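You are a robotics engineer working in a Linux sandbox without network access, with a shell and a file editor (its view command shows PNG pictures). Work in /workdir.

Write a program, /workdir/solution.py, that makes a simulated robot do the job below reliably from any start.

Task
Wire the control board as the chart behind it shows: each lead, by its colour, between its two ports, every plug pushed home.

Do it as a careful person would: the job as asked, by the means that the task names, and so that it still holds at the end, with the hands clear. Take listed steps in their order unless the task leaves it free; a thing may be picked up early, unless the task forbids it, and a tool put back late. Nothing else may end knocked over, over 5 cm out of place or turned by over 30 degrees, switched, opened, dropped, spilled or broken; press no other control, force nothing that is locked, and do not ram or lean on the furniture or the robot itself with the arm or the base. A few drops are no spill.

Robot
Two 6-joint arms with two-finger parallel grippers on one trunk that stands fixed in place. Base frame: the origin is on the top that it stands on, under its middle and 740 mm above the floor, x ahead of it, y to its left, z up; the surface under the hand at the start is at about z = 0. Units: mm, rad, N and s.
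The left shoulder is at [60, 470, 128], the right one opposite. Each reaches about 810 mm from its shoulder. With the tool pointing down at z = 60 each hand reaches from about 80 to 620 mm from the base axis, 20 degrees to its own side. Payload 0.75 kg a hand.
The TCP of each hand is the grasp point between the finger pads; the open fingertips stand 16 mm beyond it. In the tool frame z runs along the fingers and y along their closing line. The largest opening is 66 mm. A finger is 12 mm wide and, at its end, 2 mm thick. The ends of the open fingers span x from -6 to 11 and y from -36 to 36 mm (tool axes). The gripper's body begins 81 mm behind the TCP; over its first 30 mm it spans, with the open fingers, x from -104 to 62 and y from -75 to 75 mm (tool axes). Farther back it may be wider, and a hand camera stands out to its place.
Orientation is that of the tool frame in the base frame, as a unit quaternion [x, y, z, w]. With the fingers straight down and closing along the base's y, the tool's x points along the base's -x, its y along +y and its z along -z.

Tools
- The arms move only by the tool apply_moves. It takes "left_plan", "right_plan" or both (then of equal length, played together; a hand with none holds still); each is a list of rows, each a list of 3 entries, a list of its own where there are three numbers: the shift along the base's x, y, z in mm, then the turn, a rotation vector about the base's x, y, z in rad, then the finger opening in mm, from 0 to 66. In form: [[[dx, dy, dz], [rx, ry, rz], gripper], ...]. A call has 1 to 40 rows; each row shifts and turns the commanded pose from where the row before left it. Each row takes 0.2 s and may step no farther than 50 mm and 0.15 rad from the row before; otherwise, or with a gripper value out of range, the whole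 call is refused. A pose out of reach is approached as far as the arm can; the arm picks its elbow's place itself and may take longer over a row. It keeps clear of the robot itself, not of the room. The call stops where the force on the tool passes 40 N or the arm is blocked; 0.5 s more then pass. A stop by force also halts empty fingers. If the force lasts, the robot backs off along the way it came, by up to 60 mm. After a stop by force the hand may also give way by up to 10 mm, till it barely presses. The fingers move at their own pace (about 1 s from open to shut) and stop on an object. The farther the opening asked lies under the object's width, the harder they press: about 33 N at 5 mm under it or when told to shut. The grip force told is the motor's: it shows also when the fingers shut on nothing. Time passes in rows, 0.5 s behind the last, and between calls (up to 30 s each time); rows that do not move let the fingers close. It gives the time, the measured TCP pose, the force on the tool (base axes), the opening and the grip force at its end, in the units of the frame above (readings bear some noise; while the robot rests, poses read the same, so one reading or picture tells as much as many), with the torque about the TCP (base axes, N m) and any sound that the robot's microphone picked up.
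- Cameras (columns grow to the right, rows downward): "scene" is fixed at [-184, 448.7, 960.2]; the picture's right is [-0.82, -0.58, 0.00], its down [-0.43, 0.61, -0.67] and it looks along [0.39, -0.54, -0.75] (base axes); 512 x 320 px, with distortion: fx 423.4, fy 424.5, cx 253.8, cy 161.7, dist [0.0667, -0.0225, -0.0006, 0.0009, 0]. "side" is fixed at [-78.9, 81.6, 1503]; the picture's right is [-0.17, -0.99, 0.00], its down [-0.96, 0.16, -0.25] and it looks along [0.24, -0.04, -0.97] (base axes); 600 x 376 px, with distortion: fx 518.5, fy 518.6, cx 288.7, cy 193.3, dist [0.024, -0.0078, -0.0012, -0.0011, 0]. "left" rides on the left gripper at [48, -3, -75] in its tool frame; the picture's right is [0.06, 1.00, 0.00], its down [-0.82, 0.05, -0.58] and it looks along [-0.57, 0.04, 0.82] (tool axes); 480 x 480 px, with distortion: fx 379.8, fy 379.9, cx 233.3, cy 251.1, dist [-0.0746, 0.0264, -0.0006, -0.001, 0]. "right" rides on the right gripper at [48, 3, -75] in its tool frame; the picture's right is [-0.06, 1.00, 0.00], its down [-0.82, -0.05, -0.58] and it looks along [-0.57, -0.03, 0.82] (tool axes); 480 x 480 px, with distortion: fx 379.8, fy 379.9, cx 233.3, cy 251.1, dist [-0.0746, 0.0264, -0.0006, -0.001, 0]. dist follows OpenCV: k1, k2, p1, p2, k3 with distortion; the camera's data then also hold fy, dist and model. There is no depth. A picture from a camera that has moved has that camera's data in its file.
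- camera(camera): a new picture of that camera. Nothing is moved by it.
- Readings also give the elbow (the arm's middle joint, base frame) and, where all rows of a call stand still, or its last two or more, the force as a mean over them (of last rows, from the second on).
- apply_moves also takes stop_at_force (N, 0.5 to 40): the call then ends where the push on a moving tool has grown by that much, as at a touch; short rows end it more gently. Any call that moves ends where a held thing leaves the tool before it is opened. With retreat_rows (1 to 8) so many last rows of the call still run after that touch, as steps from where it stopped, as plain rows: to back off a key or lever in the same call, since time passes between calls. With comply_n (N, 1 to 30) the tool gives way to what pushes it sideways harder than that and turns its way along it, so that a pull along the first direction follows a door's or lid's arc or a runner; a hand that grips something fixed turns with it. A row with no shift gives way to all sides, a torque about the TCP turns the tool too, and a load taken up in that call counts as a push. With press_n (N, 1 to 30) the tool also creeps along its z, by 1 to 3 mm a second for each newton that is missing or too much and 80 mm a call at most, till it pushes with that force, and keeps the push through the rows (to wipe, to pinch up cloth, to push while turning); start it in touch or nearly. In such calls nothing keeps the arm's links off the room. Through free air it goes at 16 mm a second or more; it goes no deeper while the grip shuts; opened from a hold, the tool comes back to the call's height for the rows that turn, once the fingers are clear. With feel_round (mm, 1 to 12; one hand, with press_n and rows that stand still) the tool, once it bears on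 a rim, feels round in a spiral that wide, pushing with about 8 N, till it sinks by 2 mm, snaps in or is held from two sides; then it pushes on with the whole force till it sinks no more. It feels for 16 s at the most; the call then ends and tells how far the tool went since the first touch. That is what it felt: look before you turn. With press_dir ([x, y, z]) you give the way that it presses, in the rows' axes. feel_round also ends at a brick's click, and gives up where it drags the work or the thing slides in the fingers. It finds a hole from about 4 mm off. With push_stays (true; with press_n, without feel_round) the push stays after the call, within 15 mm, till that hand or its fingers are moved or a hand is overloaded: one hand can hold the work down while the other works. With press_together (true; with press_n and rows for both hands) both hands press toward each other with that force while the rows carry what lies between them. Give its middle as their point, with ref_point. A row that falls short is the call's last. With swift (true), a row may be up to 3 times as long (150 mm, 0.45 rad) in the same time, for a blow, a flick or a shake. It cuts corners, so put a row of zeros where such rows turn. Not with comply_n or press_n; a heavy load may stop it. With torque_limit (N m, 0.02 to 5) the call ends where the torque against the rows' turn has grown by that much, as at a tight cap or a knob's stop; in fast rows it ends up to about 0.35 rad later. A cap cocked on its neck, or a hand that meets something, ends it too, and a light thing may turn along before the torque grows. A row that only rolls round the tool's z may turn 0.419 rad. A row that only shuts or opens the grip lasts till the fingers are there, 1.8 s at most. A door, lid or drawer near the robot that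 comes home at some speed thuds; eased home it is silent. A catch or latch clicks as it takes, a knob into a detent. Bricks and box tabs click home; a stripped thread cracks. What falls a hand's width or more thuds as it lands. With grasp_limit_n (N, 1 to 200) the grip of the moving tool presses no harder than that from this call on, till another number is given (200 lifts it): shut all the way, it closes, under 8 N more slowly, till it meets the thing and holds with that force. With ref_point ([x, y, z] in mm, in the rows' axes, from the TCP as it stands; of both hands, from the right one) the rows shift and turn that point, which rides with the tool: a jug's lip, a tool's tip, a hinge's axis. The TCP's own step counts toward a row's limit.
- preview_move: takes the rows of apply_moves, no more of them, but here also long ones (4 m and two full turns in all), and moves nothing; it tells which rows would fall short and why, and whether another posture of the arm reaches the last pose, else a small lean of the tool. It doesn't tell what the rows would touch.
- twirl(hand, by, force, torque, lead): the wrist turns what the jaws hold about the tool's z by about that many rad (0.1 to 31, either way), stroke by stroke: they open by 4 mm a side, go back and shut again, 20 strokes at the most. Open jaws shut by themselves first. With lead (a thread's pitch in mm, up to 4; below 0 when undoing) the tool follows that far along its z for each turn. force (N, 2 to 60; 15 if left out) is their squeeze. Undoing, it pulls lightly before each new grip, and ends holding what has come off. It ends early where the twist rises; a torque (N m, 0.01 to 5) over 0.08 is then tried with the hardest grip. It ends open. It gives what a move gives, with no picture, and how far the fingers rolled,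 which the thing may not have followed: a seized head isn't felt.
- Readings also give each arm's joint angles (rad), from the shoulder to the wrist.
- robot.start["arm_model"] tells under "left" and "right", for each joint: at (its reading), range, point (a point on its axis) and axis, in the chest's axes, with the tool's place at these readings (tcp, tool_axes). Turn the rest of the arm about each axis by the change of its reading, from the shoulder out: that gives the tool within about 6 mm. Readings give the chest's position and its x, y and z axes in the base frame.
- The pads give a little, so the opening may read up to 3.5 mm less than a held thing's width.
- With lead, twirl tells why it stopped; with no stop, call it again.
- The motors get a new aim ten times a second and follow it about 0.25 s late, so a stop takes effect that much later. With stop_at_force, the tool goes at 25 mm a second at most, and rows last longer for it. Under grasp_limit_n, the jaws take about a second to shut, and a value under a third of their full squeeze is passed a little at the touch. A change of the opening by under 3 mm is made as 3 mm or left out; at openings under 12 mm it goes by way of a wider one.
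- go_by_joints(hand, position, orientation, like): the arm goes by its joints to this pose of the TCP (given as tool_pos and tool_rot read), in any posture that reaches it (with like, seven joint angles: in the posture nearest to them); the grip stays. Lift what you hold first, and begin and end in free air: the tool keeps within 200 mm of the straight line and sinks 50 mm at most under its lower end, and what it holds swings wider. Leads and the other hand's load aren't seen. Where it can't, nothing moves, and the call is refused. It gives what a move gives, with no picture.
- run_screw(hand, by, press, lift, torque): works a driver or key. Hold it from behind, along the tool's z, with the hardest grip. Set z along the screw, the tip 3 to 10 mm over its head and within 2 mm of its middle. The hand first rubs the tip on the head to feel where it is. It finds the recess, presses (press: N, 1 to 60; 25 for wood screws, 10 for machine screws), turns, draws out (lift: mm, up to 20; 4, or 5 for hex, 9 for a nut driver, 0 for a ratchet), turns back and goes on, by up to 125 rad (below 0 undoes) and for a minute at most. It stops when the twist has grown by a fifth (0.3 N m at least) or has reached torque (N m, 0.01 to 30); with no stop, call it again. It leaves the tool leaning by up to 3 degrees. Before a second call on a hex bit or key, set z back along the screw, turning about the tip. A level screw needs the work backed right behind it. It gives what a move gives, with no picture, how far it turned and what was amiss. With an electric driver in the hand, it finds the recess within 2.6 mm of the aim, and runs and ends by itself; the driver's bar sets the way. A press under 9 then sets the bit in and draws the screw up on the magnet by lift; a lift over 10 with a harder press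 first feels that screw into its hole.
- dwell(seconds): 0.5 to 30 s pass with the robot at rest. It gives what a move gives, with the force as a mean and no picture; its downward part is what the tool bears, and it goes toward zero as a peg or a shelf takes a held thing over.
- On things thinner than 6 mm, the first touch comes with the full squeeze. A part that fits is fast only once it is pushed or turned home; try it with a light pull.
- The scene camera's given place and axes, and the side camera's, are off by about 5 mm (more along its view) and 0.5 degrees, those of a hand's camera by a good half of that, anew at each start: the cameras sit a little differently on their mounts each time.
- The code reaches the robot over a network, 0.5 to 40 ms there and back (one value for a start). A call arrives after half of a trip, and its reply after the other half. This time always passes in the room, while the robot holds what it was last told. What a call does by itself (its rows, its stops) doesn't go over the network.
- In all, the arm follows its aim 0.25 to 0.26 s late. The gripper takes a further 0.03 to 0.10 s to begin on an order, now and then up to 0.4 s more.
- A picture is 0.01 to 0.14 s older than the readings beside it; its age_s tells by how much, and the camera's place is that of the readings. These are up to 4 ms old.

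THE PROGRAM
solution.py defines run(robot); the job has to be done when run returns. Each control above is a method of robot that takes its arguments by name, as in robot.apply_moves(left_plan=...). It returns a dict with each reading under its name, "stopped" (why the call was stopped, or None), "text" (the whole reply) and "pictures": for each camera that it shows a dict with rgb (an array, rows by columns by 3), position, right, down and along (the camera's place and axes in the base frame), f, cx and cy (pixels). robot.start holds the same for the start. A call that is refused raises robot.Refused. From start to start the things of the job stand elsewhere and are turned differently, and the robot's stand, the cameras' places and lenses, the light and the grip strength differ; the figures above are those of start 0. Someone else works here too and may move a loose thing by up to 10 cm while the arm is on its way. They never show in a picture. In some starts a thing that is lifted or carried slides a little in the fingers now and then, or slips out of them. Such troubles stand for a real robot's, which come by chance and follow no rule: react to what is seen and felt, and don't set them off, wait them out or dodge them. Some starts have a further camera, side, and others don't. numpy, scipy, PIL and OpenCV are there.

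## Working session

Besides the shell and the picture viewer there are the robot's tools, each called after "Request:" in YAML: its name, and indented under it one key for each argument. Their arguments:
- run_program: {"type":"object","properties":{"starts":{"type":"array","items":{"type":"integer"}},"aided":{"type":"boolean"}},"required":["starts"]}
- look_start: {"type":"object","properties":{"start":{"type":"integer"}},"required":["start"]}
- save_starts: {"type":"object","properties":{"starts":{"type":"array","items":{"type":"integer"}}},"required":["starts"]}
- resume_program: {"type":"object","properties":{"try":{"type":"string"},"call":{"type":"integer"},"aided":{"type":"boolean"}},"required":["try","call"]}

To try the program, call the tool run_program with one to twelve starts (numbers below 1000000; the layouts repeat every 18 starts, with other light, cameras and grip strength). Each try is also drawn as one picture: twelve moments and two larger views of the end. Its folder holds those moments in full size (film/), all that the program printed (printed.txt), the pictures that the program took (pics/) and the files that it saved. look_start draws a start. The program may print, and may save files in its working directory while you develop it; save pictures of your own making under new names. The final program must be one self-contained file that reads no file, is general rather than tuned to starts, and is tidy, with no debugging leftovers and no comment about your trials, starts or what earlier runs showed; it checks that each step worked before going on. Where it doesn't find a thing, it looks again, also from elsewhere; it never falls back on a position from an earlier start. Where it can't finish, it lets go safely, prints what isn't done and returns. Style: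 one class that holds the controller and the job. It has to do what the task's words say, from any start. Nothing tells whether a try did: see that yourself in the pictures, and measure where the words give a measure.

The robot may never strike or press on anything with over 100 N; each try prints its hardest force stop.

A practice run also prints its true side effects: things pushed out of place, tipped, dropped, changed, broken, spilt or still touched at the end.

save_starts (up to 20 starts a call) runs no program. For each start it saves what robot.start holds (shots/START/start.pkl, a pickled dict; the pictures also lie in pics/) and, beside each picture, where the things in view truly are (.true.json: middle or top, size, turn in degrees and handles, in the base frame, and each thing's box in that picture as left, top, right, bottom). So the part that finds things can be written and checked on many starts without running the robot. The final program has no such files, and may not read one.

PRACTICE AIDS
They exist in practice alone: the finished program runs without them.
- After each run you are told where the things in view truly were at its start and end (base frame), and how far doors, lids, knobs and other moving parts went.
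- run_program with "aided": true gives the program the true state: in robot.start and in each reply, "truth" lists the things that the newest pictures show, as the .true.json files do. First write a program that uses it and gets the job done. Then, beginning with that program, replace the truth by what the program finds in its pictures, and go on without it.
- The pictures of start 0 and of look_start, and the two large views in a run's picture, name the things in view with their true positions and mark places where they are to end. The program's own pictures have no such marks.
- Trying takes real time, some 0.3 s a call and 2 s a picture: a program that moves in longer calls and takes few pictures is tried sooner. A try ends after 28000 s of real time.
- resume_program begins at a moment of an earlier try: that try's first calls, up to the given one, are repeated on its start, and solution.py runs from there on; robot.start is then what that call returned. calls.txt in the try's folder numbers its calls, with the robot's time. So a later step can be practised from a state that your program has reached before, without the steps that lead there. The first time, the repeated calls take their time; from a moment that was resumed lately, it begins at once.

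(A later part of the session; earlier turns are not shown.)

```bash
cd /workdir && wc -l src/*.py && cat src/a_geom.py src/b_plug.py
```

```text
   427 src/a_geom.py
   322 src/b_plug.py
   204 src/c_ctrl.py
   169 src/d_look.py
    47 src/e1.py
    23 src/e2.py
    25 src/e3.py
    72 src/e4.py
    57 src/e5.py
    14 src/e6.py
    61 src/e7.py
    40 src/e8.py
   192 src/e_hand.py
   167 src/f_plan.py
   136 src/g_job.py
    48 src/x_dev.py
  2004 total
"""Wires the control board as the chart behind it shows."""
import itertools

import cv2
import numpy as np
from scipy.linalg import block_diag
from scipy.spatial.transform import Rotation

HANDS = ("left", "right")
DEG = np.pi / 180
OPEN = 66.0

# The board, in its own frame: the origin lies on the bench under the middle of the modules'
# front faces; x points into them, y to the left, z up.
TOP, DEPTH, FEET, PLATE, LIP, PORT_Z, BOARD_END = 48.0, 63.0, 4.0, 8.0, 4.0, 24.0, 325.0
WOOD, BLACK = (165, 128, 75), (28, 28, 28)
MODULES = (  # y, width, colour, width of the printed name, and its ink's middle from y
    (282, 58, (175, 140, 30), 41, 1.9), (202, 90, (180, 170, 150), 39, 0.7), (122, 58, (45, 43, 40), 40, -0.1),
    (0, 174, (110, 110, 105), 82, -0.2), (-122, 58, (190, 90, 30), 34, -0.6), (-202, 90, (35, 115, 105), 38, 0.6),
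    (-282, 58, (80, 50, 115), 42, 0.0))
PORTS = (  # y, kind, label
    (282, "round", "OUT"), (223, "round", "POWER"), (181, "square", "NET"), (122, "flat", "DATA"),
    (63, "square", "NET"), (21, "flat", "DATA"), (-21, "round", "LAMP"), (-63, "square", "BUS"),
    (-122, "round", "IN"), (-181, "square", "IN"), (-223, "square", "OUT"), (-282, "square", "IN"))
LABELS = {  # width, and the ink's middle from the label's: to the left, upward
    "OUT": (19, 0.5, 0.2), "POWER": (29, 0.0, 0.2), "NET": (18, 1.0, 0.2), "DATA": (23, 0.6, 0.0),
    "LAMP": (26, -0.7, -0.1), "BUS": (18.5, 0.5, -0.1), "IN": (9, 0.15, 0.0)}
MOUTHS = {"round": (8.0, 8.0), "square": (14.5, 11.0), "flat": (14.6, 7.2)}

# A finger's outline in the hand's frame, y counted outward from its pad.
FINGER = np.array([(17.0, 16.5, -15.0), (11.8, 1.0, 15.6), (11.5, 0.0, 15.6), (1.7, 0.0, 16.0), (-17.3, 5.6, -35.0)])

# The map of the bench, in the base frame, one cell to the millimetre.
MAP_X, MAP_Y = np.arange(-20.0, 540.0), np.arange(-720.0, 720.0)
CELLS = np.stack(np.meshgrid(MAP_X, MAP_Y, [0.0], indexing="ij"), -1)[:, :, 0]

# A wall may stand beside the bench: the elbows go no farther than this past the board's ends.
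ELBOW_ROOM = 170.0

# Half of the band within which friction holds each joint, what each metre of reach adds to it,
# and the joints' stiffness in N m per rad.
STICTION = np.array([0.13, 0.15, 0.25, 0.25, 0.25, 0.15]) * DEG
STICTION_BY_REACH = np.array([0.0, 1.8, 0.35, 0.0, 0.0, 0.0]) * DEG
STIFFNESS = np.array([170.0, 150.0, 400.0, 50.0, 150.0, 20.0])


# ---------------------------------------------------------------------------- geometry

def pose(turn=(0, 0, 0), shift=(0, 0, 0)):
    """A 4 x 4 pose from a rotation vector (or matrix) and a shift."""
    T = np.eye(4)
    turn = np.array(turn, float)
    T[:3, :3] = turn if turn.ndim == 2 else cv2.Rodrigues(turn)[0]
    T[:3, 3] = shift
    return T


def inverse(T):
    return pose(T[:3, :3].T, -T[:3, :3].T @ T[:3, 3])


def apply(T, points):
    return np.asarray(points, float) @ T[:3, :3].T + T[:3, 3]


def rotvec(R):
    return Rotation.from_matrix(R[:3, :3]).as_rotvec()


def nudge(z):
    """A small pose from three shifts and three turns."""
    return pose(z[3:6], z[:3])


def offset(T):
    """The inverse of nudge."""
    return np.r_[T[:3, 3], rotvec(T)]


def gap(A, B):
    """Shift and turn from pose A to pose B, in the axes that both are given in."""
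    return np.r_[B[:3, 3] - A[:3, 3], rotvec(B[:3, :3] @ A[:3, :3].T)]


def flat(x, y, z, yaw):
    return pose((0, 0, yaw), (x, y, z))


def raised(T, height):
    return pose(shift=(0, 0, height)) @ T


def heading(T):
    return np.arctan2(T[1, 0], T[0, 0])


def wrap(angle):
    return (angle + np.pi) % (2 * np.pi) - np.pi


def downward(lean=0.0):
    """The hand pointing down, its camera behind it, its fingers leaning ahead (+x) by lean."""
    return pose((0, -lean, 0)) @ pose((0, np.pi, 0))


def spread(*sigmas):
    """A covariance from three spreads in mm and three in degrees."""
    return np.diag((np.array(sigmas, float) * [1, 1, 1, DEG, DEG, DEG]) ** 2)


def chain(arm, q):
    """How each joint's axis, and last the tool, is displaced at joint angles q."""
    links = [np.eye(4)]
    for axis, point, angle in zip(arm["axis"], arm["point"], q - arm["at"]):
        R = cv2.Rodrigues(axis * angle)[0]
        links.append(links[-1] @ pose(R, point - R @ point))
    return np.array(links)


def forward(arm, q):
    """The tool's pose at joint angles q, and the Jacobian of its shift and turn."""
    links = chain(arm, q)
    T = links[-1] @ arm["tool"]
    axes, points = (np.einsum("nij,nj->ni", links[:-1, :3, :3], arm[key]) for key in ("axis", "point"))
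    return T, np.vstack([np.cross(axes, T[:3, 3] - points - links[:-1, :3, 3]).T, axes.T])


def solve(arm, target, q):
    """Joint angles near q that put the tool at target, or None."""
    q = np.array(q, float)
    weight = np.array([1, 1, 1, 200, 200, 200.0])
    for _ in range(40):
        T, J = forward(arm, q)
        miss, J = gap(T, target) * weight, J * weight[:, None]
        if np.abs(miss).max() < 0.01:
            return q
        step = np.linalg.solve(J.T @ J + 4 * np.eye(6), J.T @ miss)
        q = np.clip(q + step * min(1, 0.5 / np.abs(step).max()), *arm["range"].T)
    return None


def project(view, points):
    """Pixels of points given in the camera's frame."""
    points = np.asarray(points, float)
    depth = np.maximum(points[..., 2], 5.0)
    x, y = np.clip(points[..., 0] / depth, -3, 3), np.clip(points[..., 1] / depth, -3, 3)
    k1, k2, p1, p2 = view["dist"][:4]
    r2 = np.minimum(x * x + y * y, 1.5)
    scale = 1 + k1 * r2 + k2 * r2 * r2
    return np.stack([view["f"] * (x * scale + 2 * p1 * x * y + p2 * (r2 + 2 * x * x)) + view["cx"],
                     view["fy"] * (y * scale + p1 * (r2 + 2 * y * y) + 2 * p2 * x * y) + view["cy"]], -1)


def sample(image, pixels):
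    pixels = np.asarray(pixels, np.float32)
    if pixels.ndim == 2:
        return sample(image, pixels[:, None])[:, 0]
    return cv2.remap(image, pixels[..., 0], pixels[..., 1], cv2.INTER_LINEAR)


def camera_pose(picture):
    u, _, v = np.linalg.svd(np.array([picture["right"], picture["down"], picture["along"]], float).T)
    return pose(u @ v, picture["position"])


def fit(view, T, prior, measure, rounds, guess=(0,) * 6, bloom=1e-3):
    """Refines T (a thing's pose in the camera's frame) under a prior covariance in the thing's frame.

    measure(T, round) gives points of the thing, the pixels where they are seen, the direction in
    which each is measured and its spread; bloom is the spread of an error that all of them share.
    Returns the change, its covariance and the residuals.
    """
    z, stiffness = np.r_[guess, 0.0], np.linalg.inv(block_diag(prior, bloom ** 2))
    normal, residual = stiffness, np.zeros(0)
    steps = np.diag([1e-2] * 3 + [1e-4] * 3 + [1e-2])
    for each in rounds:
        found = measure(T @ nudge(z), each)
        if len(found) == 0:
            return np.zeros(6), prior, np.zeros(0)
        points, seen, direction, sigma = found[:, :3], found[:, 3:5], found[:, 5:7], found[:, 7]

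        def misses(change):
            return (np.sum((project(view, apply(T @ nudge(change), points)) - seen) * direction, 1) + change[6]) / sigma

        residual = misses(z)
        J = np.array([(misses(z + step) - residual) / step.sum() for step in steps]).T
        for softness in (8, 4, 2, 1.5, 1.5):
            weight = 1 / (1 + (residual / softness) ** 2)
            normal = J.T @ (J * weight[:, None]) + stiffness
            z = z - np.linalg.solve(normal, J.T @ (residual * weight) + stiffness @ z)
            residual = misses(z)
    return z[:6], np.linalg.inv(normal)[:6, :6], residual


def find_edges(view, T, edges, reach, sigma, least=0.4):
    """Looks across a thing's edges for steps of the expected colour.

    Each row of edges holds a point, the edge's direction, a direction to its inner side and the
    colour step (inner less outer, in roots of the values). Returns rows as fit() takes them.
    """
    points, along, inward, contrast = edges[:, :3], edges[:, 3:6], edges[:, 6:9], edges[:, 9:]
    pixels = project(view, apply(T, points))
    tangent = project(view, apply(T, points + along)) - pixels
    across = np.c_[-tangent[:, 1], tangent[:, 0]] / (np.linalg.norm(tangent, axis=1)[:, None] + 1e-9)
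    across *= np.sign(np.sum(across * (project(view, apply(T, points + inward)) - pixels), 1))[:, None]
    ticks = np.arange(-reach - 1.5, reach + 1.6, 0.5)
    line = pixels[:, None] + across[:, None] * ticks[None, :, None]
    shade = np.einsum("nkc,nc->nk", sample(view["root"], line), contrast / np.linalg.norm(contrast, axis=1)[:, None])
    free = sample(view["free"], line) > 0.99
    step = (shade[:, 4:] - shade[:, :-4]) * (free[:, 4:] & free[:, :-4])
    best = step[:, 1:-1].argmax(1) + 1
    before, peak, after = (step[np.arange(len(step)), best + k] for k in (-1, 0, 1))
    good = (peak > least) & (before > 0) & (after > 0) & (peak >= np.maximum(before, after))
    good &= sample(view["free"], pixels) > 0.99
    place = ticks[best + 2] + 0.25 * (before - after) / np.minimum(before - 2 * peak + after, -1e-6)
    return np.c_[points, pixels + across * place[:, None], across, np.full(len(points), sigma)][good]


def edge_rows(start, end, inward, inner, outer, pitch=6.0, margin=4.0):
    """Points along a straight edge, as find_edges() takes them."""
    start, end = np.array(start, float), np.array(end, float)
    length = np.linalg.norm(end - start)
    along = (end - start) / length
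    return [np.r_[start + along * s, along, inward, np.sqrt(inner) - np.sqrt(outer)]
            for s in np.linspace(margin, length - margin, max(2, int(length / pitch)))]


# ---------------------------------------------------------------------------- the fingers

def finger_outline(opening, side):
    return FINGER * [1, side, 1] + [0, side * opening / 2, 0]


def free_of_fingers(view, mount, opening, margin=3):
    """1 where the picture is not covered by the fingers."""
    height, width = view["rgb"].shape[:2]
    free = np.ones((height, width), np.uint8)
    for side in (-1, 1):
        far, *tip, root = project(view, apply(inverse(mount), finger_outline(opening, side)))
        far, root = tip[0] + 8 * (far - tip[0]), tip[-1] + 3 * (root - tip[-1])
        outline = np.array([far, *tip, root, (far[0], root[1])])
        cv2.fillPoly(free, [np.int32(outline * 4)], 0, shift=2)
    free[[0, -1]], free[:, [0, -1]] = 0, 0
    return cv2.erode(free, np.ones((2 * margin + 1,) * 2, np.uint8)).astype(np.float32)


def find_mount(views, mount):
    """The camera's pose in the frame of the fingers, from their outline in several pictures."""
    brightest = np.max([view["root"] for view in views], 0)
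    view = dict(views[0], root=brightest, free=np.ones(brightest.shape[:2], np.float32))
    rows = []
    for side in (-1, 1):
        far, back, tip, front, root = finger_outline(view["opening"], side)
        rows += edge_rows(back, (back + far) / 2, (0, side, -3), BLACK, WOOD, 2, 1.5)
        rows += edge_rows(tip, front, (0, side, 0), BLACK, WOOD, 1, 1.5)
        rows += edge_rows(front, (front + root) / 2, (0, side, 0), BLACK, WOOD, 3, 1.5)
    z, _, residual = fit(view, inverse(mount), spread(4, 4, 4, 0.3, 0.3, 0.3),
                         lambda T, reach: find_edges(view, T, np.array(rows), reach, reach / 5, 0.8), (30, 15, 6, 3))
    if np.sum(np.abs(residual) < 2) < len(rows) / 2:
        return None
    return inverse(inverse(mount) @ nudge(z))


# ---------------------------------------------------------------------------- the board

def board_edges():
    rows = edge_rows((-LIP, -BOARD_END, FEET), (-LIP, BOARD_END, FEET), (0, 0, 1), BLACK, WOOD)
    for y, width, colour, _, _ in MODULES:
        colour = np.array(colour)
        if colour.max() < 60:
            continue
        rows += edge_rows((0, y - width / 2, PLATE), (0, y + width / 2, PLATE), (0, 0, 1), colour, BLACK)
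        for side in (-1, 1):
            end = y + side * width / 2
            rows += edge_rows((0, end, PLATE), (0, end, TOP), (0, -side, 0), colour, colour * 0.3)
            rows += edge_rows((0, end, TOP), (0.6 * DEPTH, end, TOP), (0, -side, 0), colour, colour * 0.3)
    return np.array(rows)


def board_marks():
    """The ports and the printing: middle, its ink's offset, upward direction, width and height."""
    marks = []
    for y, kind, label in PORTS:
        width, aside, up = LABELS[label]
        marks.append(((0, y, PORT_Z), (0, 0), (0, 0, 1), *MOUTHS[kind]))
        marks.append(((0, y, 40.0), (aside, up), (0, 0, 1), width, 7.0))
        marks.append(((10.3, y, TOP + 0.25), (aside, up), (1, 0, 0), width, 7.0))
    return marks + [((28.4, y, TOP + 0.25), (aside, 0), (1, 0, 0), width, 9.0) for y, _, _, width, aside in MODULES]


BOARD_EDGES, BOARD_MARKS = board_edges(), board_marks()


def find_marks(view, T, sigma):
    """Finds the middles of the ports and labels near where T puts them; rows as fit() takes them."""
    rows, eye = [], inverse(T)[:3, 3]
    left = np.array([0.0, 1.0, 0.0])
    for index, (middle, ink, up, width, height) in enumerate(BOARD_MARKS):
        middle, up = np.array(middle, float), np.array(up, float)
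        sight = eye - middle
        distance = np.linalg.norm(sight)
        if sight @ np.cross(up, left) * view["f"] < 0.45 * distance ** 2 or index in view.get("hidden", ()):
            continue
        a = np.arange(-width / 2 - 3, width / 2 + 3.1, 0.4)
        b = np.arange(-height / 2 - 2, height / 2 + 2.1, 0.4)
        place = middle
        for _ in range(2):
            pixels = project(view, apply(T, place + a[None, :, None] * left + b[:, None, None] * up))
            shown = sample(view["free"], pixels).min(0) > 0.99
            whole = shown[4:-4].all()
            if shown.sum() < 25 or (not whole and index % 3 == 0 and index < 36):
                break
            patch = sample(view["log"], pixels)[:, shown]
            low, high = (cv2.blur(rim.mean(0, keepdims=True), (9, 1)) for rim in (patch[:2], patch[-2:]))
            share = np.linspace(0, 1, len(b))[:, None, None]
            ink_depth = np.linalg.norm(patch - low * (1 - share) - high * share, axis=-1)
            full = np.percentile(ink_depth, 93)
            if full < 0.15:
                break
            weight = np.clip(ink_depth / full - 0.3, 0, 0.5)
            move = np.array([weight.sum(0) @ a[shown], weight.sum(1) @ b]) / weight.sum()
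            place = place + (move[0] - ink[0]) * whole * left + move[1] * up
        else:
            breadth = np.sqrt(weight.sum(1) @ (b - move[1]) ** 2 / weight.sum()) / height
            if not 0.17 < breadth < 0.42 or abs(move[1]) > 0.8 or np.linalg.norm(low - high, axis=-1).max() > 0.6:
< truncated lines 344-452 >
...reen": ("square", (-1.0, -0.25))}
# A plug's frame lies in its body's front face, x toward the nose. Sizes are along, across, up.
BODY, BOOT, MIDDLE = 29.1, 10.5, np.array([-14.5, 0.0, 0.0])
SHAPES = {"square": {"body": (BODY, 16.0, 13.0), "nose": (11.0, 11.7, 8.0)},
          "flat": {"body": (BODY, 16.0, 12.0), "nose": (7.4, 12.0, 4.5)},
          "round": {"body": (BODY, 13.0, 13.0), "nose": (8.0, 5.5, 5.5)}}
# The cable's length and thickness, and the steps in which it is followed.
CABLE, THICK, STEP = 222.0, 5.0, 4.0
# The fingers' lean and their place behind a plug's front, the height at which it is carried, and
# the least and the most that the other plug then trails behind.
LEAN, ALONG, CARRY, TRAIL = 15 * DEG, 18.0, 58.0, (175.0, 243.0)


def rounded_box(back, front, width, height, bevel):
    """Points on a box with rounded edges."""
    k = np.arange(400) + 0.5
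    x = 1 - k / 200
    ways = np.c_[x, np.sqrt(1 - x * x) * np.cos(k * 2.39996), np.sqrt(1 - x * x) * np.sin(k * 2.39996)]
    return np.sign(ways) * (np.array([front - back, width, height]) / 2 - bevel) + bevel * ways + [(front + back) / 2, 0, 0]


def turned(*profile):
    """Points on a turned part, from places along it and the radii there."""
    return np.array([(x, r * np.cos(a), r * np.sin(a)) for x, r in profile for a in np.arange(0, 360, 7.5) * DEG])


def plug_parts(kind):
    """The body, the boot and the nose."""
    (_, width, height), nose = SHAPES[kind]["body"], SHAPES[kind]["nose"]
    boot = turned((-BODY - BOOT, 2.6), (-BODY, 4.3))
    if kind == "round":
        return (turned((-BODY, 5.2), (1.7 - BODY, 6.25), (-1.1, 6.25), (0, 5.15)), boot,
                turned((-2, 2.75), (nose[0] - 1.5, 2.75), (nose[0] - 0.5, 2.2), (nose[0], 1.4)))
    return rounded_box(-BODY, 0, width, height, 1.85), boot, rounded_box(-2, *nose, 0.3)


PARTS = {kind: plug_parts(kind) for kind in SHAPES}


def find_wood(rgb):
    """The logarithm of the bench's colour in a picture."""
    colours = np.log(rgb[::4, ::4].reshape(-1, 3) + 4.0)
    red, blue = colours[:, 0] - colours[:, 1], colours[:, 2] - colours[:, 1]
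    wooden = (np.abs(red - 0.22) < 0.2) & (np.abs(blue + 0.46) < 0.22) & (colours[:, 1] > 4.0)
    return np.median(colours[wooden], 0) if wooden.sum() > 100 else np.log(WOOD)


def likeness(tone, colour):
    """0 on wood and on other colours, 1 on a lead of this colour; tone is the log picture less the wood's."""
    hue, wanted = tone[..., [0, 2]] - tone[..., 1:2], np.array(LEADS[colour][1], np.float32)
    size = np.linalg.norm(wanted)
    along = hue @ wanted / size
    aside = np.abs(hue @ np.array([-wanted[1], wanted[0]])) / size
    like = np.clip(along / size * 1.5 - 0.15, 0, 1) * np.clip(2 - aside / (0.03 + 0.2 * np.abs(along)), 0, 1)
    if colour == "white":
        return like * np.clip((tone[..., 1] + 0.75) * 4, 0, 1) * np.clip((0.75 - along) * 6, 0, 1)
    return like * np.clip((tone.max(-1) + 1.9) * 3, 0, 1)


def shade(view, colour):
    """A picture of how much each pixel has of a lead's colour, light or shaded."""
    if colour not in view:
        tone = view["tone"]
        if colour == "white":
            bluer = tone[..., 2] - tone[..., 0]
            view[colour] = np.clip(bluer * 3.5, -0.3, 1.3) * np.clip((tone[..., 1] + 1.4) * 3, 0, 1)
        else:
            view[colour] = likeness(tone, colour).astype(np.float32)
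        if colour == "orange":
            view[colour] = np.maximum(view[colour], np.clip((tone[..., 0] - tone[..., 1] - 0.15) * 5, 0, 1))
    return view[colour]


def outline(view, T, kind, pitch=4.0):
    """Points on a plug's outline in the picture: place on the plug, pixel, outward direction and part.

    The parts are 0 the body, 1 the boot, 2 the nose and 3 the body's edge before the nose.
    """
    hulls, rows = [], []
    for points in PARTS[kind]:
        pixels = project(view, apply(T, points)).astype(np.float32)
        order = cv2.convexHull(pixels, returnPoints=False)[:, 0]
        hulls.append((points[order], pixels[order]))

    def inside(part, pixel):
        return cv2.pointPolygonTest(hulls[part][1], (float(pixel[0]), float(pixel[1])), True) > -2

    from_behind = inverse(T)[0, 3] < 0
    for part, (points, pixels) in enumerate(hulls):
        points, closed = np.vstack([points, points[:1]]), np.vstack([pixels, pixels[:1]])
        steps = np.diff(closed, axis=0)
        run = np.r_[0, np.cumsum(np.linalg.norm(steps, axis=1))]
        for at in np.arange(0.01, run[-1], pitch):
            k = np.searchsorted(run, at) - 1
            share = (at - run[k]) / (run[k + 1] - run[k])
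            point, pixel = points[k] + share * (points[k + 1] - points[k]), closed[k] + share * steps[k]
            at_nose = part == 0 and inside(2, pixel)
            if inside(1 if part == 0 else 0, pixel) or (at_nose and not from_behind):
                continue
            if part == 1 and point[0] < PARTS[kind][1][:, 0].min() + 1:
                continue
            outward = np.array([steps[k, 1], -steps[k, 0]]) / (run[k + 1] - run[k])
            rows.append(np.r_[point, pixel, outward * np.sign(outward @ (pixel - pixels.mean(0))), 3 if at_nose else part])
    return np.array(rows).reshape(-1, 8)


def by_contrast(rows, colour):
    """The points of an outline that show by their contrast alone, not by the lead's colour."""
    return (rows[:, 7] == 2) | ((rows[:, 7] == 3) & (colour == "white"))


def find_outline(view, T, colour, reach):
    """Looks across a plug's outline for the end of its colour; rows as fit() takes them, and the part."""
    rows = outline(view, T, LEADS[colour][0])
    if len(rows) == 0:
        return rows
    points, outward, plain = rows[:, :3], rows[:, 5:7], by_contrast(rows, colour)
    pixels = project(view, apply(T, points))
    ticks = np.arange(-reach - 4, reach + 4.1, 0.5)
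    line = pixels[:, None] + outward[:, None] * ticks[None, :, None]
    like, root = sample(shade(view, colour), line), sample(view["root"], line)
    free = sample(view["free"], line) > 0.99
    slope = np.linalg.norm(root[:, 6:-2] - root[:, 2:-6], axis=-1)
    fall = np.where(plain[:, None], np.minimum(slope * 0.6, 0.7), like[:, :-8] - like[:, 8:]) * (free[:, :-8] & free[:, 8:])
    best = (fall * slope)[:, 4:-4].argmax(1) + 4
    each = np.arange(len(rows))
    around = best[:, None] + np.arange(-3, 4)
    weight = slope[each[:, None], around]
    weight = np.maximum(weight - 0.6 * weight.max(1, keepdims=True), 0) + 1e-6
    place = np.sum(weight * ticks[around + 4], 1) / weight.sum(1)
    good = (fall[each, best] > 0.35) & (np.abs(place) < reach)
    sigma = (0.5 + reach / 4) * np.where(rows[:, 7] == 2, 2.0, 1.0)
    return np.c_[points, pixels + outward * place[:, None], outward, sigma, rows[:, 7]][good]


def search_plug(view, T, colour, turns, shifts):
    """Tries turns about the body's middle and shifts of a plug's pose T; gives the best pose and its score."""
    like, best = shade(view, colour), (-1.0, T)
    for turn in turns:
        swung = pose(shift=MIDDLE) @ pose(turn) @ pose(shift=-MIDDLE)
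        rows = outline(view, T @ swung, LEADS[colour][0], 5.0)
        if len(rows) == 0:
            continue
        pixels = project(view, apply(T, apply(swung, rows[:, :3]) + shifts[:, None]))
        inner, outer = pixels - 2.5 * rows[:, 5:7], pixels + 2.5 * rows[:, 5:7]
        contrast = np.linalg.norm(sample(view["root"], inner) - sample(view["root"], outer), axis=-1)
        fall = np.where(by_contrast(rows, colour), np.minimum(contrast * 0.3, 0.5), sample(like, inner) - sample(like, outer))
        free = np.minimum(sample(view["free"], inner), sample(view["free"], outer)) > 0.99
        score = np.sum(np.clip(fall, -0.3, 0.8) * free, 1) / (free.sum(1) + 0.15 * len(rows))
        if score.max() > best[0]:
            best = (score.max(), T @ pose(shift=shifts[score.argmax()]) @ swung)
    return best[::-1]


def map_pixels(points):
    return np.stack([points[..., 1] - MAP_Y[0], points[..., 0] - MAP_X[0]], -1)


def read_map(image, points):
    return sample(image, map_pixels(np.atleast_2d(points)))


def around(point, radius):
    """The cells of the map near a point."""
    return np.hypot(MAP_X[:, None] - point[0], MAP_Y - point[1]) < radius


def room_from(cells):
    """How far each cell of the map is from the nearest of these."""
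    return cv2.distanceTransform((~cells).astype(np.uint8), cv2.DIST_L2, 5)


def widened(cells, by):
    return room_from(cells) <= by


def grid(*axes):
    return np.stack(np.meshgrid(*axes, indexing="ij"), -1).reshape(-1, len(axes)).astype(float)


def spot_plugs(like, kind):
    """Plugs lying on the map of a lead's colour, best first, as scores and poses."""
    (length, width, height), nose = SHAPES[kind]["body"], SHAPES[kind]["nose"][0]
    half, middle = width / 2, np.linspace(3 - length, -3, 6)
    patches = ((1.0, grid(middle, (2 - half, 0, half - 2))),
               (0.35, grid(-length - np.array([4, 8, 12, 16]), (0,))),
               (-0.6, grid(middle, (-half - 5, half + 5))),
               (-0.25, grid(-length - np.array([5, 9]), (-half - 1, half + 1))),
               (-0.2, grid(np.array([3, 6]), (-half, half))),
               (-0.35, grid(nose + np.array([4, 8]), (-2, 0, 2))))
    points = np.vstack([patch for _, patch in patches]) + [length / 2, 0]
    weights = np.concatenate([np.full(len(patch), weight / len(patch)) for weight, patch in patches])
    tried = (points[None] + grid(np.arange(-9, 10, 1.5), np.arange(-3, 3.1, 1.5))[:, None]) @ [1, 1j]
    yaws = np.arange(0, 360, 6) * DEG
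    tried = (tried[None] * np.exp(1j * yaws)[:, None, None]).reshape(-1, len(points))
    thick = cv2.GaussianBlur(like, (0, 0), 4.0)
    found = []
    for _ in range(14):
        i, j = np.unravel_index(thick.argmax(), thick.shape)
        if thick[i, j] < 0.5:
            break
        cv2.circle(thick, (int(j), int(i)), 14, 0, -1)
        score = sample(like, np.stack([tried.imag + j, tried.real + i], -1)) @ weights
        best = score.argmax()
        yaw = yaws[best * len(yaws) // len(score)]
        front = tried[best, 0] - np.exp(1j * yaw) * ((points[0] - [length / 2, 0]) @ [1, 1j])
        found.append((score[best], flat(MAP_X[i] + front.real, MAP_Y[j] + front.imag, height / 2, yaw)))
    plugs = []
    for score, T in sorted(found, key=lambda each: -each[0]):
        if score > 0.7 and all(np.linalg.norm(body_middle(T) - body_middle(other)) > 13 for _, other in plugs):
            plugs.append((score, T))
    return plugs


def body_middle(T):
    return apply(T, MIDDLE)


def follow_cable(like, plug):
    """Poses along the cable behind a lying plug, one to each STEP, all heading toward the plug."""
    point, way, lost, poses = apply(plug, (-BODY, 0, 0)), heading(plug), 0, []
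    turns = np.linspace(-0.5, 0.5, 11)
    while len(poses) < CABLE / STEP - 2 and lost < 9:
        back = -np.c_[np.cos(way + turns), np.sin(way + turns), 0 * turns]
        ahead = sample(like, map_pixels(point + back[:, None] * np.array([3, 5, 8, 12, 17])[:, None]))
        best = np.argmax(ahead.mean(1) - 0.2 * np.abs(turns))
        point, way = point + STEP * back[best], way + turns[best]
        lost = 0 if read_map(like, point)[0] > 0.3 else lost + 1
        poses.append(flat(*point[:2], THICK / 2, way))
    return poses[:len(poses) - lost]


def bent(plug, bend, length):
    """Where the cable behind a plug is after so much length, if it lies in an even arc; heading away from the plug."""
    angle = bend * length / CABLE
    chord = length * np.sinc(angle / 2 / np.pi)
    end = apply(plug, (-BODY - chord * np.cos(angle / 2), -chord * np.sin(angle / 2), 0))
    return flat(*end[:2], THICK / 2, heading(plug) + np.pi + angle)


def glide(start, place, turn):
    """Level poses from start to a place, turning by so much on the way."""
    return [flat(*(start[:3, 3] + (place - start[:3, 3]) * share), heading(start) + turn * share)
            for share in (0.25, 0.5, 0.75, 1)]


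def bearing(start, end):
    return np.arctan2(end[1] - start[1], end[0] - start[0])


def fit_plug(view, T, colour, prior, guess):
    """Refines a plug's pose in the camera's frame from a guess, T being the expected pose.

    Also gives the share of its body's outline that was found.
    """
    z = fit(view, T, prior, lambda T, reach: find_outline(view, T, colour, reach), (5, 3, 2), offset(inverse(T) @ guess),
            0.5 if LEADS[colour][0] == "round" else 0.2)[0]
    T = T @ nudge(z)
    expected, found = outline(view, T, LEADS[colour][0]), find_outline(view, T, colour, 1.5)
    if len(found) == 0:
        return T, 0.0
    ends = expected[:, None, 3:5] + expected[:, None, 5:7] * np.array([-2.0, 2.0])[:, None]
    visible = np.sum((expected[:, 7] % 3 == 0) & (sample(view["free"], ends).min(1) > 0.99))
    return T, np.sum(found[:, 8] % 3 == 0) / max(visible, 12)


def about_pads(doubt):
    """A covariance about the middle of the finger pads, carried over to the plug's frame."""
    lever = np.eye(6)
    lever[2, 4], lever[1, 5] = -12, 12
    return lever @ doubt @ lever.T


def grip_on(size, along, lean=LEAN, tilt=0.0):
    """The hand's pose in the frame of a lying thing of this width and height, the fingertips just off the bench."""
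    lowest = 0.7 - size[1] / 2 + abs(np.sin(tilt)) * (size[0] / 2 + 5)
    return pose((tilt, 0, 0), (-along, 0, lowest)) @ downward(lean) @ pose(shift=-FINGER[2])


def girth(colour):
    return SHAPES[LEADS[colour][0]]["body"][1:]


def nose_length(colour):
    return SHAPES[LEADS[colour][0]]["nose"][0]


def usual_grip(colour):
    return grip_on(girth(colour), ALONG)


def sits_well(held, colour):
    """Whether a plug that sits so in the fingers can be brought home without their meeting the module."""
    hand = inverse(held)
    heel, tip, root = apply(hand, FINGER[2:])
    foremost = tip[0] + max(root[0] - tip[0], 0) * (TOP - PORT_Z - tip[2]) / (root[2] - tip[2])
    return foremost < 2 and tip[0] > 9 - BODY and heel[2] + tip[2] < -1 and -5 * DEG < np.arcsin(hand[0, 2]) < 40 * DEG


def fingers_fit(room, middle, width):
    """Whether there is room for a finger on either side of a thing of this width, and nothing lies across it."""
    return read_map(room, apply(middle, grid((-5, 0, 5), (-width / 2 - 4, 0, width / 2 + 4), [0]))).min() > 5


def trail(points, tail, loops):
    """Where a lead's far plug is dragged to as the other is carried through the points, and whether the
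    cable still runs under a wired loop then; None if it would be hooked round one."""
    under = True
    for point in np.concatenate([np.linspace(a, b, 8) for a, b in zip(points, points[1:])]):
        distance = np.linalg.norm((tail - point)[:2])
        tail = point + (tail - point) * np.clip(distance, *TRAIL) / distance
        covered = read_map(loops, np.linspace(point, tail, 25)) > 0.5
        under = under and covered.any()
        if under and covered[0]:
            return None
    return tail, under
```

```bash
cd /workdir && cat src/c_ctrl.py src/d_look.py
```

```text
# ---------------------------------------------------------------------------- controller and job

class Wiring:
    """Drives the arms, keeps the calibration and the map of the bench, and does the job."""

    SLOT = {"left": slice(4, 16), "right": slice(16, 28)}

    def __init__(self, robot):
        self.robot = robot
        self.reply = robot.start
        chest = pose(np.array(self.reply["chest axes"], float).T, self.reply["chest position"])
        self.arm, self.q, self.aim, self.slack, self.mount, self.grip = {}, {}, {}, {}, {}, {}
        for hand in HANDS:
            model = self.reply["arm_model"][hand]
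            real = np.linalg.norm(model["axis"], axis=1) > 0.5
            axes = np.array(model["axis"], float)[real] @ chest[:3, :3].T
            u, _, v = np.linalg.svd(np.array(model["tool_axes"], float).T)
            self.arm[hand] = {"axis": axes / np.linalg.norm(axes, axis=1)[:, None], "real": real,
                              "point": apply(chest, np.array(model["point"])[real]),
                              "at": np.array(model["at"])[real], "range": np.array(model["range"])[real],
                              "tool": chest @ pose(u @ v, model["tcp"])}
            self.q[hand] = self.joints(hand)
            self.aim[hand] = self.q[hand].copy()
            self.slack[hand] = np.zeros(6)
            self.grip[hand] = OPEN
            self.mount[hand] = inverse(self.read_pose(hand)) @ camera_pose(self.reply["pictures"][hand])
        self.given_mount = dict(self.mount)
        self.resting = {hand: flat(*(self.arm[hand]["point"][0][:2] * [1, 0.85] + [270, 0]), 240, 0) @ downward()
                        for hand in HANDS}
        self.busy = HANDS[0]
        # The board's place, height and yaw; for each arm its joints' errors and its hand's offset.
        self.state = np.zeros(28)
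        arm_doubt = np.r_[np.array([0.8, 0.8, 0.8, 2, 2, 3.5]) * DEG, 4, 4, 4, 0.4 * DEG, 0.4 * DEG, 0.4 * DEG]
        self.doubt = np.diag(np.r_[40, 40, 0.4, 8 * DEG, arm_doubt, arm_doubt] ** 2)
        self.drift = {hand: np.eye(4) for hand in HANDS}
        self.located = False
        self.tone = np.zeros((len(MAP_X), len(MAP_Y), 3), np.float32)
        self.slant = np.full(self.tone.shape[:2], np.inf)
        self.bench = np.zeros(self.tone.shape[:2], bool)
        # Each lead's ports by the chart, and the colour that is plugged into a port.
        self.chart, self.plugged = {}, {}
        # For each lead: its cells of the map, its loose plugs, where to look for it next, the places
        # where it couldn't be taken, and how often it was worked on.
        self.likes, self.loose, self.whereabouts = {}, {}, {}
        self.shunned = {colour: [] for colour in LEADS}
        self.tries = dict.fromkeys(LEADS, 0)
        self.snaps = 0

    # ------------------------------------------------------------------------ where the hands are

    def read_pose(self, hand):
        return pose(Rotation.from_quat(self.reply[hand + "_tool_rot"]).as_matrix(), self.reply[hand + "_tool_pos"])

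    def joints(self, hand):
        return np.array(self.reply[hand + "_joint angles"], float)[self.arm[hand]["real"]]

    def board(self, state=None):
        return flat(*(self.state if state is None else state)[:4])

    def modelled(self, hand, q, state=None):
        """The pose of the fingers at joint readings q, by the calibration."""
        errors = (self.state if state is None else state)[self.SLOT[hand]]
        return forward(self.arm[hand], q + errors[:6])[0] @ nudge(errors[6:])

    def hand_pose(self, hand):
        return self.modelled(hand, self.q[hand]) @ self.drift[hand]

    def joints_for(self, hand, target, near):
        """The joint readings at which the fingers are at target, or None."""
        errors = self.state[self.SLOT[hand]]
        q = solve(self.arm[hand], target @ inverse(nudge(errors[6:]) @ self.drift[hand]), near + errors[:6])
        return None if q is None else q - errors[:6]

    # ------------------------------------------------------------------------ moving

    def send(self, hand, aims, **options):
        """Plays commanded joint angles, one row each or more where the step is long."""
        arm, steps, self.busy = self.arm[hand], [self.aim[hand]], hand
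        for aim in aims:
            jump = gap(forward(arm, steps[-1])[0], forward(arm, aim)[0])
            count = int(max(np.linalg.norm(jump[:3]) / 45, np.linalg.norm(jump[3:]) / 0.135))
            steps += list(np.linspace(steps[-1], aim, count + 2)[1:])
        for first in range(0, len(steps) - 1, 40):
            poses = [forward(arm, aim)[0] for aim in steps[first:first + 41]]
            rows = [[step[:3].tolist(), step[3:].tolist(), float(self.grip[hand])] for step in map(gap, poses, poses[1:])]
            self.aim[hand] = steps[first + len(rows)]
            self.reply = self.robot.apply_moves(**{hand + "_plan": rows}, **options)
            self.q = {each: self.joints(each) for each in HANDS}
            self.snaps += "snap" in str(self.reply.get("heard"))
            if self.reply["stopped"] or "out of reach" in self.reply["text"]:
                self.aim[hand], self.slack[hand] = self.q[hand].copy(), np.zeros(6)
                return False
        return True

    def stiction(self, hand, q):
        reach = np.linalg.norm(forward(self.arm[hand], q)[0][:2, 3] - self.arm[hand]["point"][0][:2])
        return STICTION + STICTION_BY_REACH * reach / 1000

    def follow(self, hand, path, rest=0, **options):
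        """Leads the joints through the readings in path, aiming ahead by what friction takes."""
        start = previous = self.q[hand]
        aim, slack, aims = self.aim[hand], self.slack[hand], []
        for q in path:
            step, band = q - previous, self.stiction(hand, q)
            leaning = np.where(np.abs(step) > 0.03 * DEG, np.sign(step) * band, np.clip(slack, -band, band))
            aim, slack, previous = aim + step + leaning - slack, leaning, q
            aims.append(aim)
        if not self.send(hand, aims + aims[-1:] * rest, **options):
            return False
        moved = (self.q[hand] - start) * np.sign(slack) > 0.15 * DEG
        self.slack[hand] = np.where(moved, slack, np.clip(slack + previous - self.q[hand], -band, band))
        return True

    def strain(self, hand, q):
        """Above 0 where a posture comes too near the trunk, a wall beside the bench or a joint's end."""
        arm, side = self.arm[hand], 1 if hand == "left" else -1
        elbow = apply(chain(arm, q)[2], arm["point"][2])
        room = max(side * arm["point"][0][1] + 20, side * self.state[1] + BOARD_END + ELBOW_ROOM if self.located else 0)
        return max(q[0] - 1.29, (side * elbow[1] - room) / 300, 0.55 - q[2], q[2] - 2.95, 0.45 - q[4], q[4] - 2.12,
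                   abs(q[5]) - 2.95, -0.9 - q[0])

    def route(self, hand, targets, start, q, pace=28.0):
        """Joint readings along straight lines from start through the targets, or None."""
        path, allowed = [], max(self.strain(hand, q), 0) + 0.02
        for target in targets:
            miss = gap(start, target)
            count = max(1, int(np.ceil(max(np.linalg.norm(miss[:3]) / pace, np.linalg.norm(miss[3:]) / 0.1))))
            for share in np.arange(1, count + 1) / count:
                between = pose(pose(miss[3:] * share)[:3, :3] @ start[:3, :3], start[:3, 3] + miss[:3] * share)
                q = self.joints_for(hand, between, q)
                if q is None or self.strain(hand, q) > allowed:
                    return None
                path.append(q)
            start = target
        return path

    def go(self, hand, *targets, pace=28.0, rest=0, **options):
        path = self.route(hand, targets, self.hand_pose(hand), self.q[hand], pace)
        return path is not None and self.follow(hand, path, rest, **options)

    def set_grip(self, hand, opening, rest=0, **options):
        self.grip[hand] = opening
        self.send(hand, [self.aim[hand]] * (1 + rest), **options)
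        return self.reply[hand + "_gripper_width"]

    def holds(self, hand):
        return self.grip[hand] == 0 and self.reply[hand + "_gripper_width"] > 1.5

    # ------------------------------------------------------------------------ looking

    def snap(self, hand):
        view = dict(self.robot.camera(camera=hand)["pictures"][hand], hand=hand)
        smooth = cv2.GaussianBlur(view["rgb"].astype(np.float32), (0, 0), 0.7)
        view.update(root=np.sqrt(smooth), log=np.log(smooth + 12), q=self.q[hand].copy(),
                    tone=(np.log(smooth + 4) - find_wood(view["rgb"])).astype(np.float32),
                    opening=self.reply[hand + "_gripper_width"])
        view["free"] = free_of_fingers(view, self.mount[hand], view["opening"])
        view["eye"] = self.hand_pose(hand) @ self.mount[hand]
        view["hidden"] = [3 * port for port in self.plugged]
        return view

    def register(self, view, coarse=False, least=4):
        """Finds the board in a picture, and by it the hand's true pose; the calibration learns from that."""
        hand, q = view["hand"], view["q"]
        # The board's pose in the hand's frame, about a pivot at the fingers, and its doubt.
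        expected = inverse(self.modelled(hand, q)) @ self.board()
        pivot = inverse(expected) @ pose(expected[:3, :3], (0, 0, 20))

        def seen_from(state):
            return inverse(self.modelled(hand, q, state)) @ self.board(state) @ pivot

        base = seen_from(self.state)
        slope = np.zeros((6, len(self.state)))
        for k in np.r_[0:4, self.SLOT[hand]]:
            slope[:, k] = offset(inverse(base) @ seen_from(self.state + 1e-4 * np.eye(len(self.state))[k])) / 1e-4
        prior = slope @ self.doubt @ slope.T + spread(0.6, 0.8, 0.5, 0.25, 0.2, 0.25)
        T = inverse(self.mount[hand]) @ base

        def measure(T, each):
            T = T @ inverse(pivot)
            rows = find_edges(view, T, BOARD_EDGES, each, 1.5 + each / 3) if each >= 2 else find_marks(view, T, each)
            if len(rows):
                rows[:, :3] = apply(inverse(pivot), rows[:, :3])
            return rows

        z = np.zeros(6)
        if coarse:
            score, found = match_board(view, T @ inverse(pivot), 30)
            if score < 0.45:
                return 0
            z = fit(view, T, prior, measure, (14, 9, 6, 4), offset(inverse(T) @ found @ pivot))[0]
        z, left, residual = fit(view, T, prior, measure, (0.8, 0.4, 0.3), z)
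        good = int(np.sum(np.abs(residual) < 2.5))
        if good < least or good < 0.7 * len(residual):
            return 0
        gain = self.doubt @ slope.T @ np.linalg.inv(prior)
        self.state = self.state + gain @ z
        self.doubt = self.doubt - gain @ (prior - left) @ gain.T
        true = self.board() @ pivot @ inverse(base @ nudge(z))
        self.drift[hand] = inverse(self.modelled(hand, q)) @ true
        view["eye"] = true @ self.mount[hand]
        return good

    # ------------------------------------------------------------------------ travelling

    def reaches(self, hand, target):
        """Joint readings for a pose, if the arm can take it without strain."""
        shoulder, side = self.arm[hand]["point"][0], 1 if hand == "left" else -1
        wrist = apply(target, (0, 0, -200))
        waist = np.arctan2(wrist[1] - shoulder[1], wrist[0] - shoulder[0])
        if np.hypot(*wrist[:2]) < 170 or np.hypot(*apply(target, (-104, 0, -95))[:2]) < 85:
            return None
        q = self.joints_for(hand, target, np.array([-side * waist, 0.2, 1.5, 0.0, 1.3,
                                                    -side * wrap(waist - heading(target) + np.pi)]))
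        return q if q is not None and self.strain(hand, q) < 0 else None

    def swing(self, hand, target):
        """Joint readings evenly between the arm's posture and that for target, if the hand stays up on the way."""
        start, end = self.q[hand], self.reaches(hand, target)
        if end is None:
            return None
        path = list(np.linspace(start, end, 2 + int(np.max(np.abs(end - start) / [0.04, 0.04, 0.05, 0.08, 0.06, 0.08])))[1:])
        floor = min(self.hand_pose(hand)[2, 3], target[2, 3], 90) - 3
        return path if all(self.modelled(hand, q)[2, 3] > floor for q in path) else None

    def travel(self, hand, target, height=110.0, rest=1):
        """Goes to a pose by way of a safe height, after the other hand has made room."""
        other = HANDS[hand == "left"]
        if target is not self.resting[hand] and not self.park(other):
            return False
        start = self.hand_pose(hand)
        rise, above = (raised(end, max(height - end[2, 3], 0)) for end in (start, target))
        middle = flat(*(self.arm[hand]["point"][0][:2] * [1, 0.55] + [270, 0]), max(height, 160), 0) @ downward()
        for stations in ([rise, above], [rise, pose(middle[:3, :3], (rise[:3, 3] + above[:3, 3]) / 2), above],
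                         [rise, middle, above], [raised(start, 30), middle, raised(target, 30)]):
            path = self.route(hand, stations + [target], start, self.q[hand])
            if path is not None:
                return self.follow(hand, path, rest)
        for station in (self.resting[hand], above):
            path = self.swing(hand, station)
            if path is None or not self.follow(hand, path):
                return False
        return self.go(hand, target, rest=rest)

    def park(self, hand):
        def parked():
            return np.linalg.norm(gap(self.hand_pose(hand), self.resting[hand])[:3]) < 60

        if not parked():
            self.travel(hand, self.resting[hand], rest=0)
        return parked()

    # ------------------------------------------------------------------------ finding the board

    def viewpoint(self, hand, point, distance, yaw, lean, row=110):
        """The hand's pose from which a point shows in the middle of the given row of its picture."""
        sight = np.array([0, (row - 250) / 380, 1])
        ahead = apply(self.mount[hand], distance * sight / np.linalg.norm(sight))
        return flat(*point, yaw) @ downward(lean) @ pose(shift=-ahead)

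    def nearer_hand(self, point):
        return min(HANDS, key=lambda hand: np.linalg.norm(self.arm[hand]["point"][0][:2] - point[:2]))

    def learn_mount(self, hand, views):
        mount = find_mount(views, self.given_mount[hand])
        if mount is not None:
            self.mount[hand] = mount
            for view in views:
                view["free"] = free_of_fingers(view, mount, view["opening"])
                view["eye"] = self.modelled(hand, view["q"]) @ mount
        return mount is not None

    def find_board(self):
        """Looks from one place after the other till the board's ports and labels are made out."""
        for x, y in ((330, -150), (330, 150), (230, -200), (230, 200), (430, -300), (430, 300)):
            hand, views = self.nearer_hand(np.array([x, y])), []
            for aside, yaw in ((-40, 12), (40, -12), (0, 0)):
                if self.travel(hand, flat(x + aside / 2, y + aside, 230, yaw * DEG) @ downward(), rest=2):
                    views.append(self.snap(hand))
            if len(views) < 3 or not self.learn_mount(hand, views):
                continue
            for view in views[::-1]:
                for place in spot_board(view):
                    self.state[:4] = place
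                    if self.register(view, coarse=True, least=12):
                        self.located = True
                        return hand
        return None

    def calibrate(self, hand):
        """Learns an arm's errors from pictures of the board taken in different postures."""
        side = 1 if hand == "left" else -1
        shoulder = apply(inverse(self.board()), self.arm[hand]["point"][0])[1]
        middle = side * np.clip(side * shoulder - 280, 60, 250)
        good = 0
        for stage in (((0, 270, 0, -5), (40, 230, 25, 10), (-40, 230, -25, 5)),
                      ((30, 170, -30, 15), (-30, 170, 30, 0), (0, 135, 0, 12), (0, 260, -15 * side, 25))):
            views = []
            for aside, distance, yaw, lean in stage:
                point = apply(self.board(), (0, middle + side * aside, PORT_Z))
                target = self.viewpoint(hand, point, distance, self.state[3] + yaw * DEG, lean * DEG, 230)
                if self.reaches(hand, target) is not None and self.travel(hand, target, rest=2):
                    views.append(self.snap(hand))
            if not good and (not views or not self.learn_mount(hand, views)):
                return False
            good += sum(bool(self.register(view, coarse=True, least=8)) for view in views)
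            if not good:
                return False
        return good >= 3

    # ------------------------------------------------------------------------ the map of the bench

    def chart_bench(self, view, steepest=0.95):
        """Enters a picture into the map wherever it is newer, or looks down more steeply."""
        pixels, shown, slant = overhead(view, MAP_X, MAP_Y, 6.0)
        better = shown & (slant < steepest) & (slant < self.slant)
        self.tone[better], self.slant[better] = sample(view["tone"], pixels)[better], slant[better]

    def forget(self):
        """Lets new pictures replace what the map holds."""
        self.slant[np.isfinite(self.slant)] = 9.0

    def overlook(self, point, distance=330.0):
        """Takes a picture of the bench round a point, with whichever hand gets there."""
        first = self.nearer_hand(point)
        for lean, row in ((-18, 150), (-8, 150), (0, 190), (10, 220)):
            for hand in (first, HANDS[first == "left"]):
                for yaw in np.array([0, 45, 90, 135, -45, -90, 170]) * (-DEG if hand == "left" else DEG):
                    target = self.viewpoint(hand, (*point[:2], 0), distance, yaw, lean * DEG, row)
                    if self.reaches(hand, target) is not None:
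                        self.grip[hand] = OPEN
                        if self.travel(hand, target, rest=2):
                            view = self.snap(hand)
                            self.chart_bench(view)
                            return view
        return None

    def survey(self, wanted):
        """Takes new pictures till they cover the wanted cells of the map."""
        self.forget()
        cells, wanted = CELLS[::5, ::5], (wanted & self.bench)[::5, ::5]
        point = self.hand_pose(self.busy)[:3, 3]
        for _ in range(16):
            unseen = cv2.GaussianBlur((wanted & (self.slant[::5, ::5] > 1)).astype(np.float32), (0, 0), 10)
            if unseen.max() < 0.1:
                break
            worth = unseen * wanted / (1 + np.linalg.norm(cells - point, axis=-1) / 2000)
            point = cells[np.unravel_index(worth.argmax(), worth.shape)]
            self.overlook(point)
            wanted = wanted & (np.linalg.norm(cells - point, axis=-1) > 45)

    def lay_out_bench(self):
        """Marks the cells of the map that lie before the board and clear of the robot."""
        self.bench = (apply(inverse(self.board()), CELLS)[..., 0] < -LIP - 2) & (CELLS[..., 0] > 20) & ~around((0, 0), 60)
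        for hand in HANDS:
            self.bench &= ~around(self.arm[hand]["point"][0], 105)

    def strip(self, depth, reach):
        """The cells up to so far before the board, and so far to either side of its middle."""
        x, y, _ = np.moveaxis(apply(inverse(self.board()), CELLS), -1, 0)
        return (x > -depth) & (np.abs(y) < reach)

    def lead_map(self, colour):
        """Where the map shows a lead's colour on the bench."""
        return (likeness(self.tone, colour) * self.bench).astype(np.float32)

    def erase(self, colour):
        """Takes a lead off the map; gives the cells where it was."""
        cells = widened(self.lead_map(colour) > 0.3, 3)
        self.tone[cells], self.slant[cells] = 0, np.inf
        return cells
```

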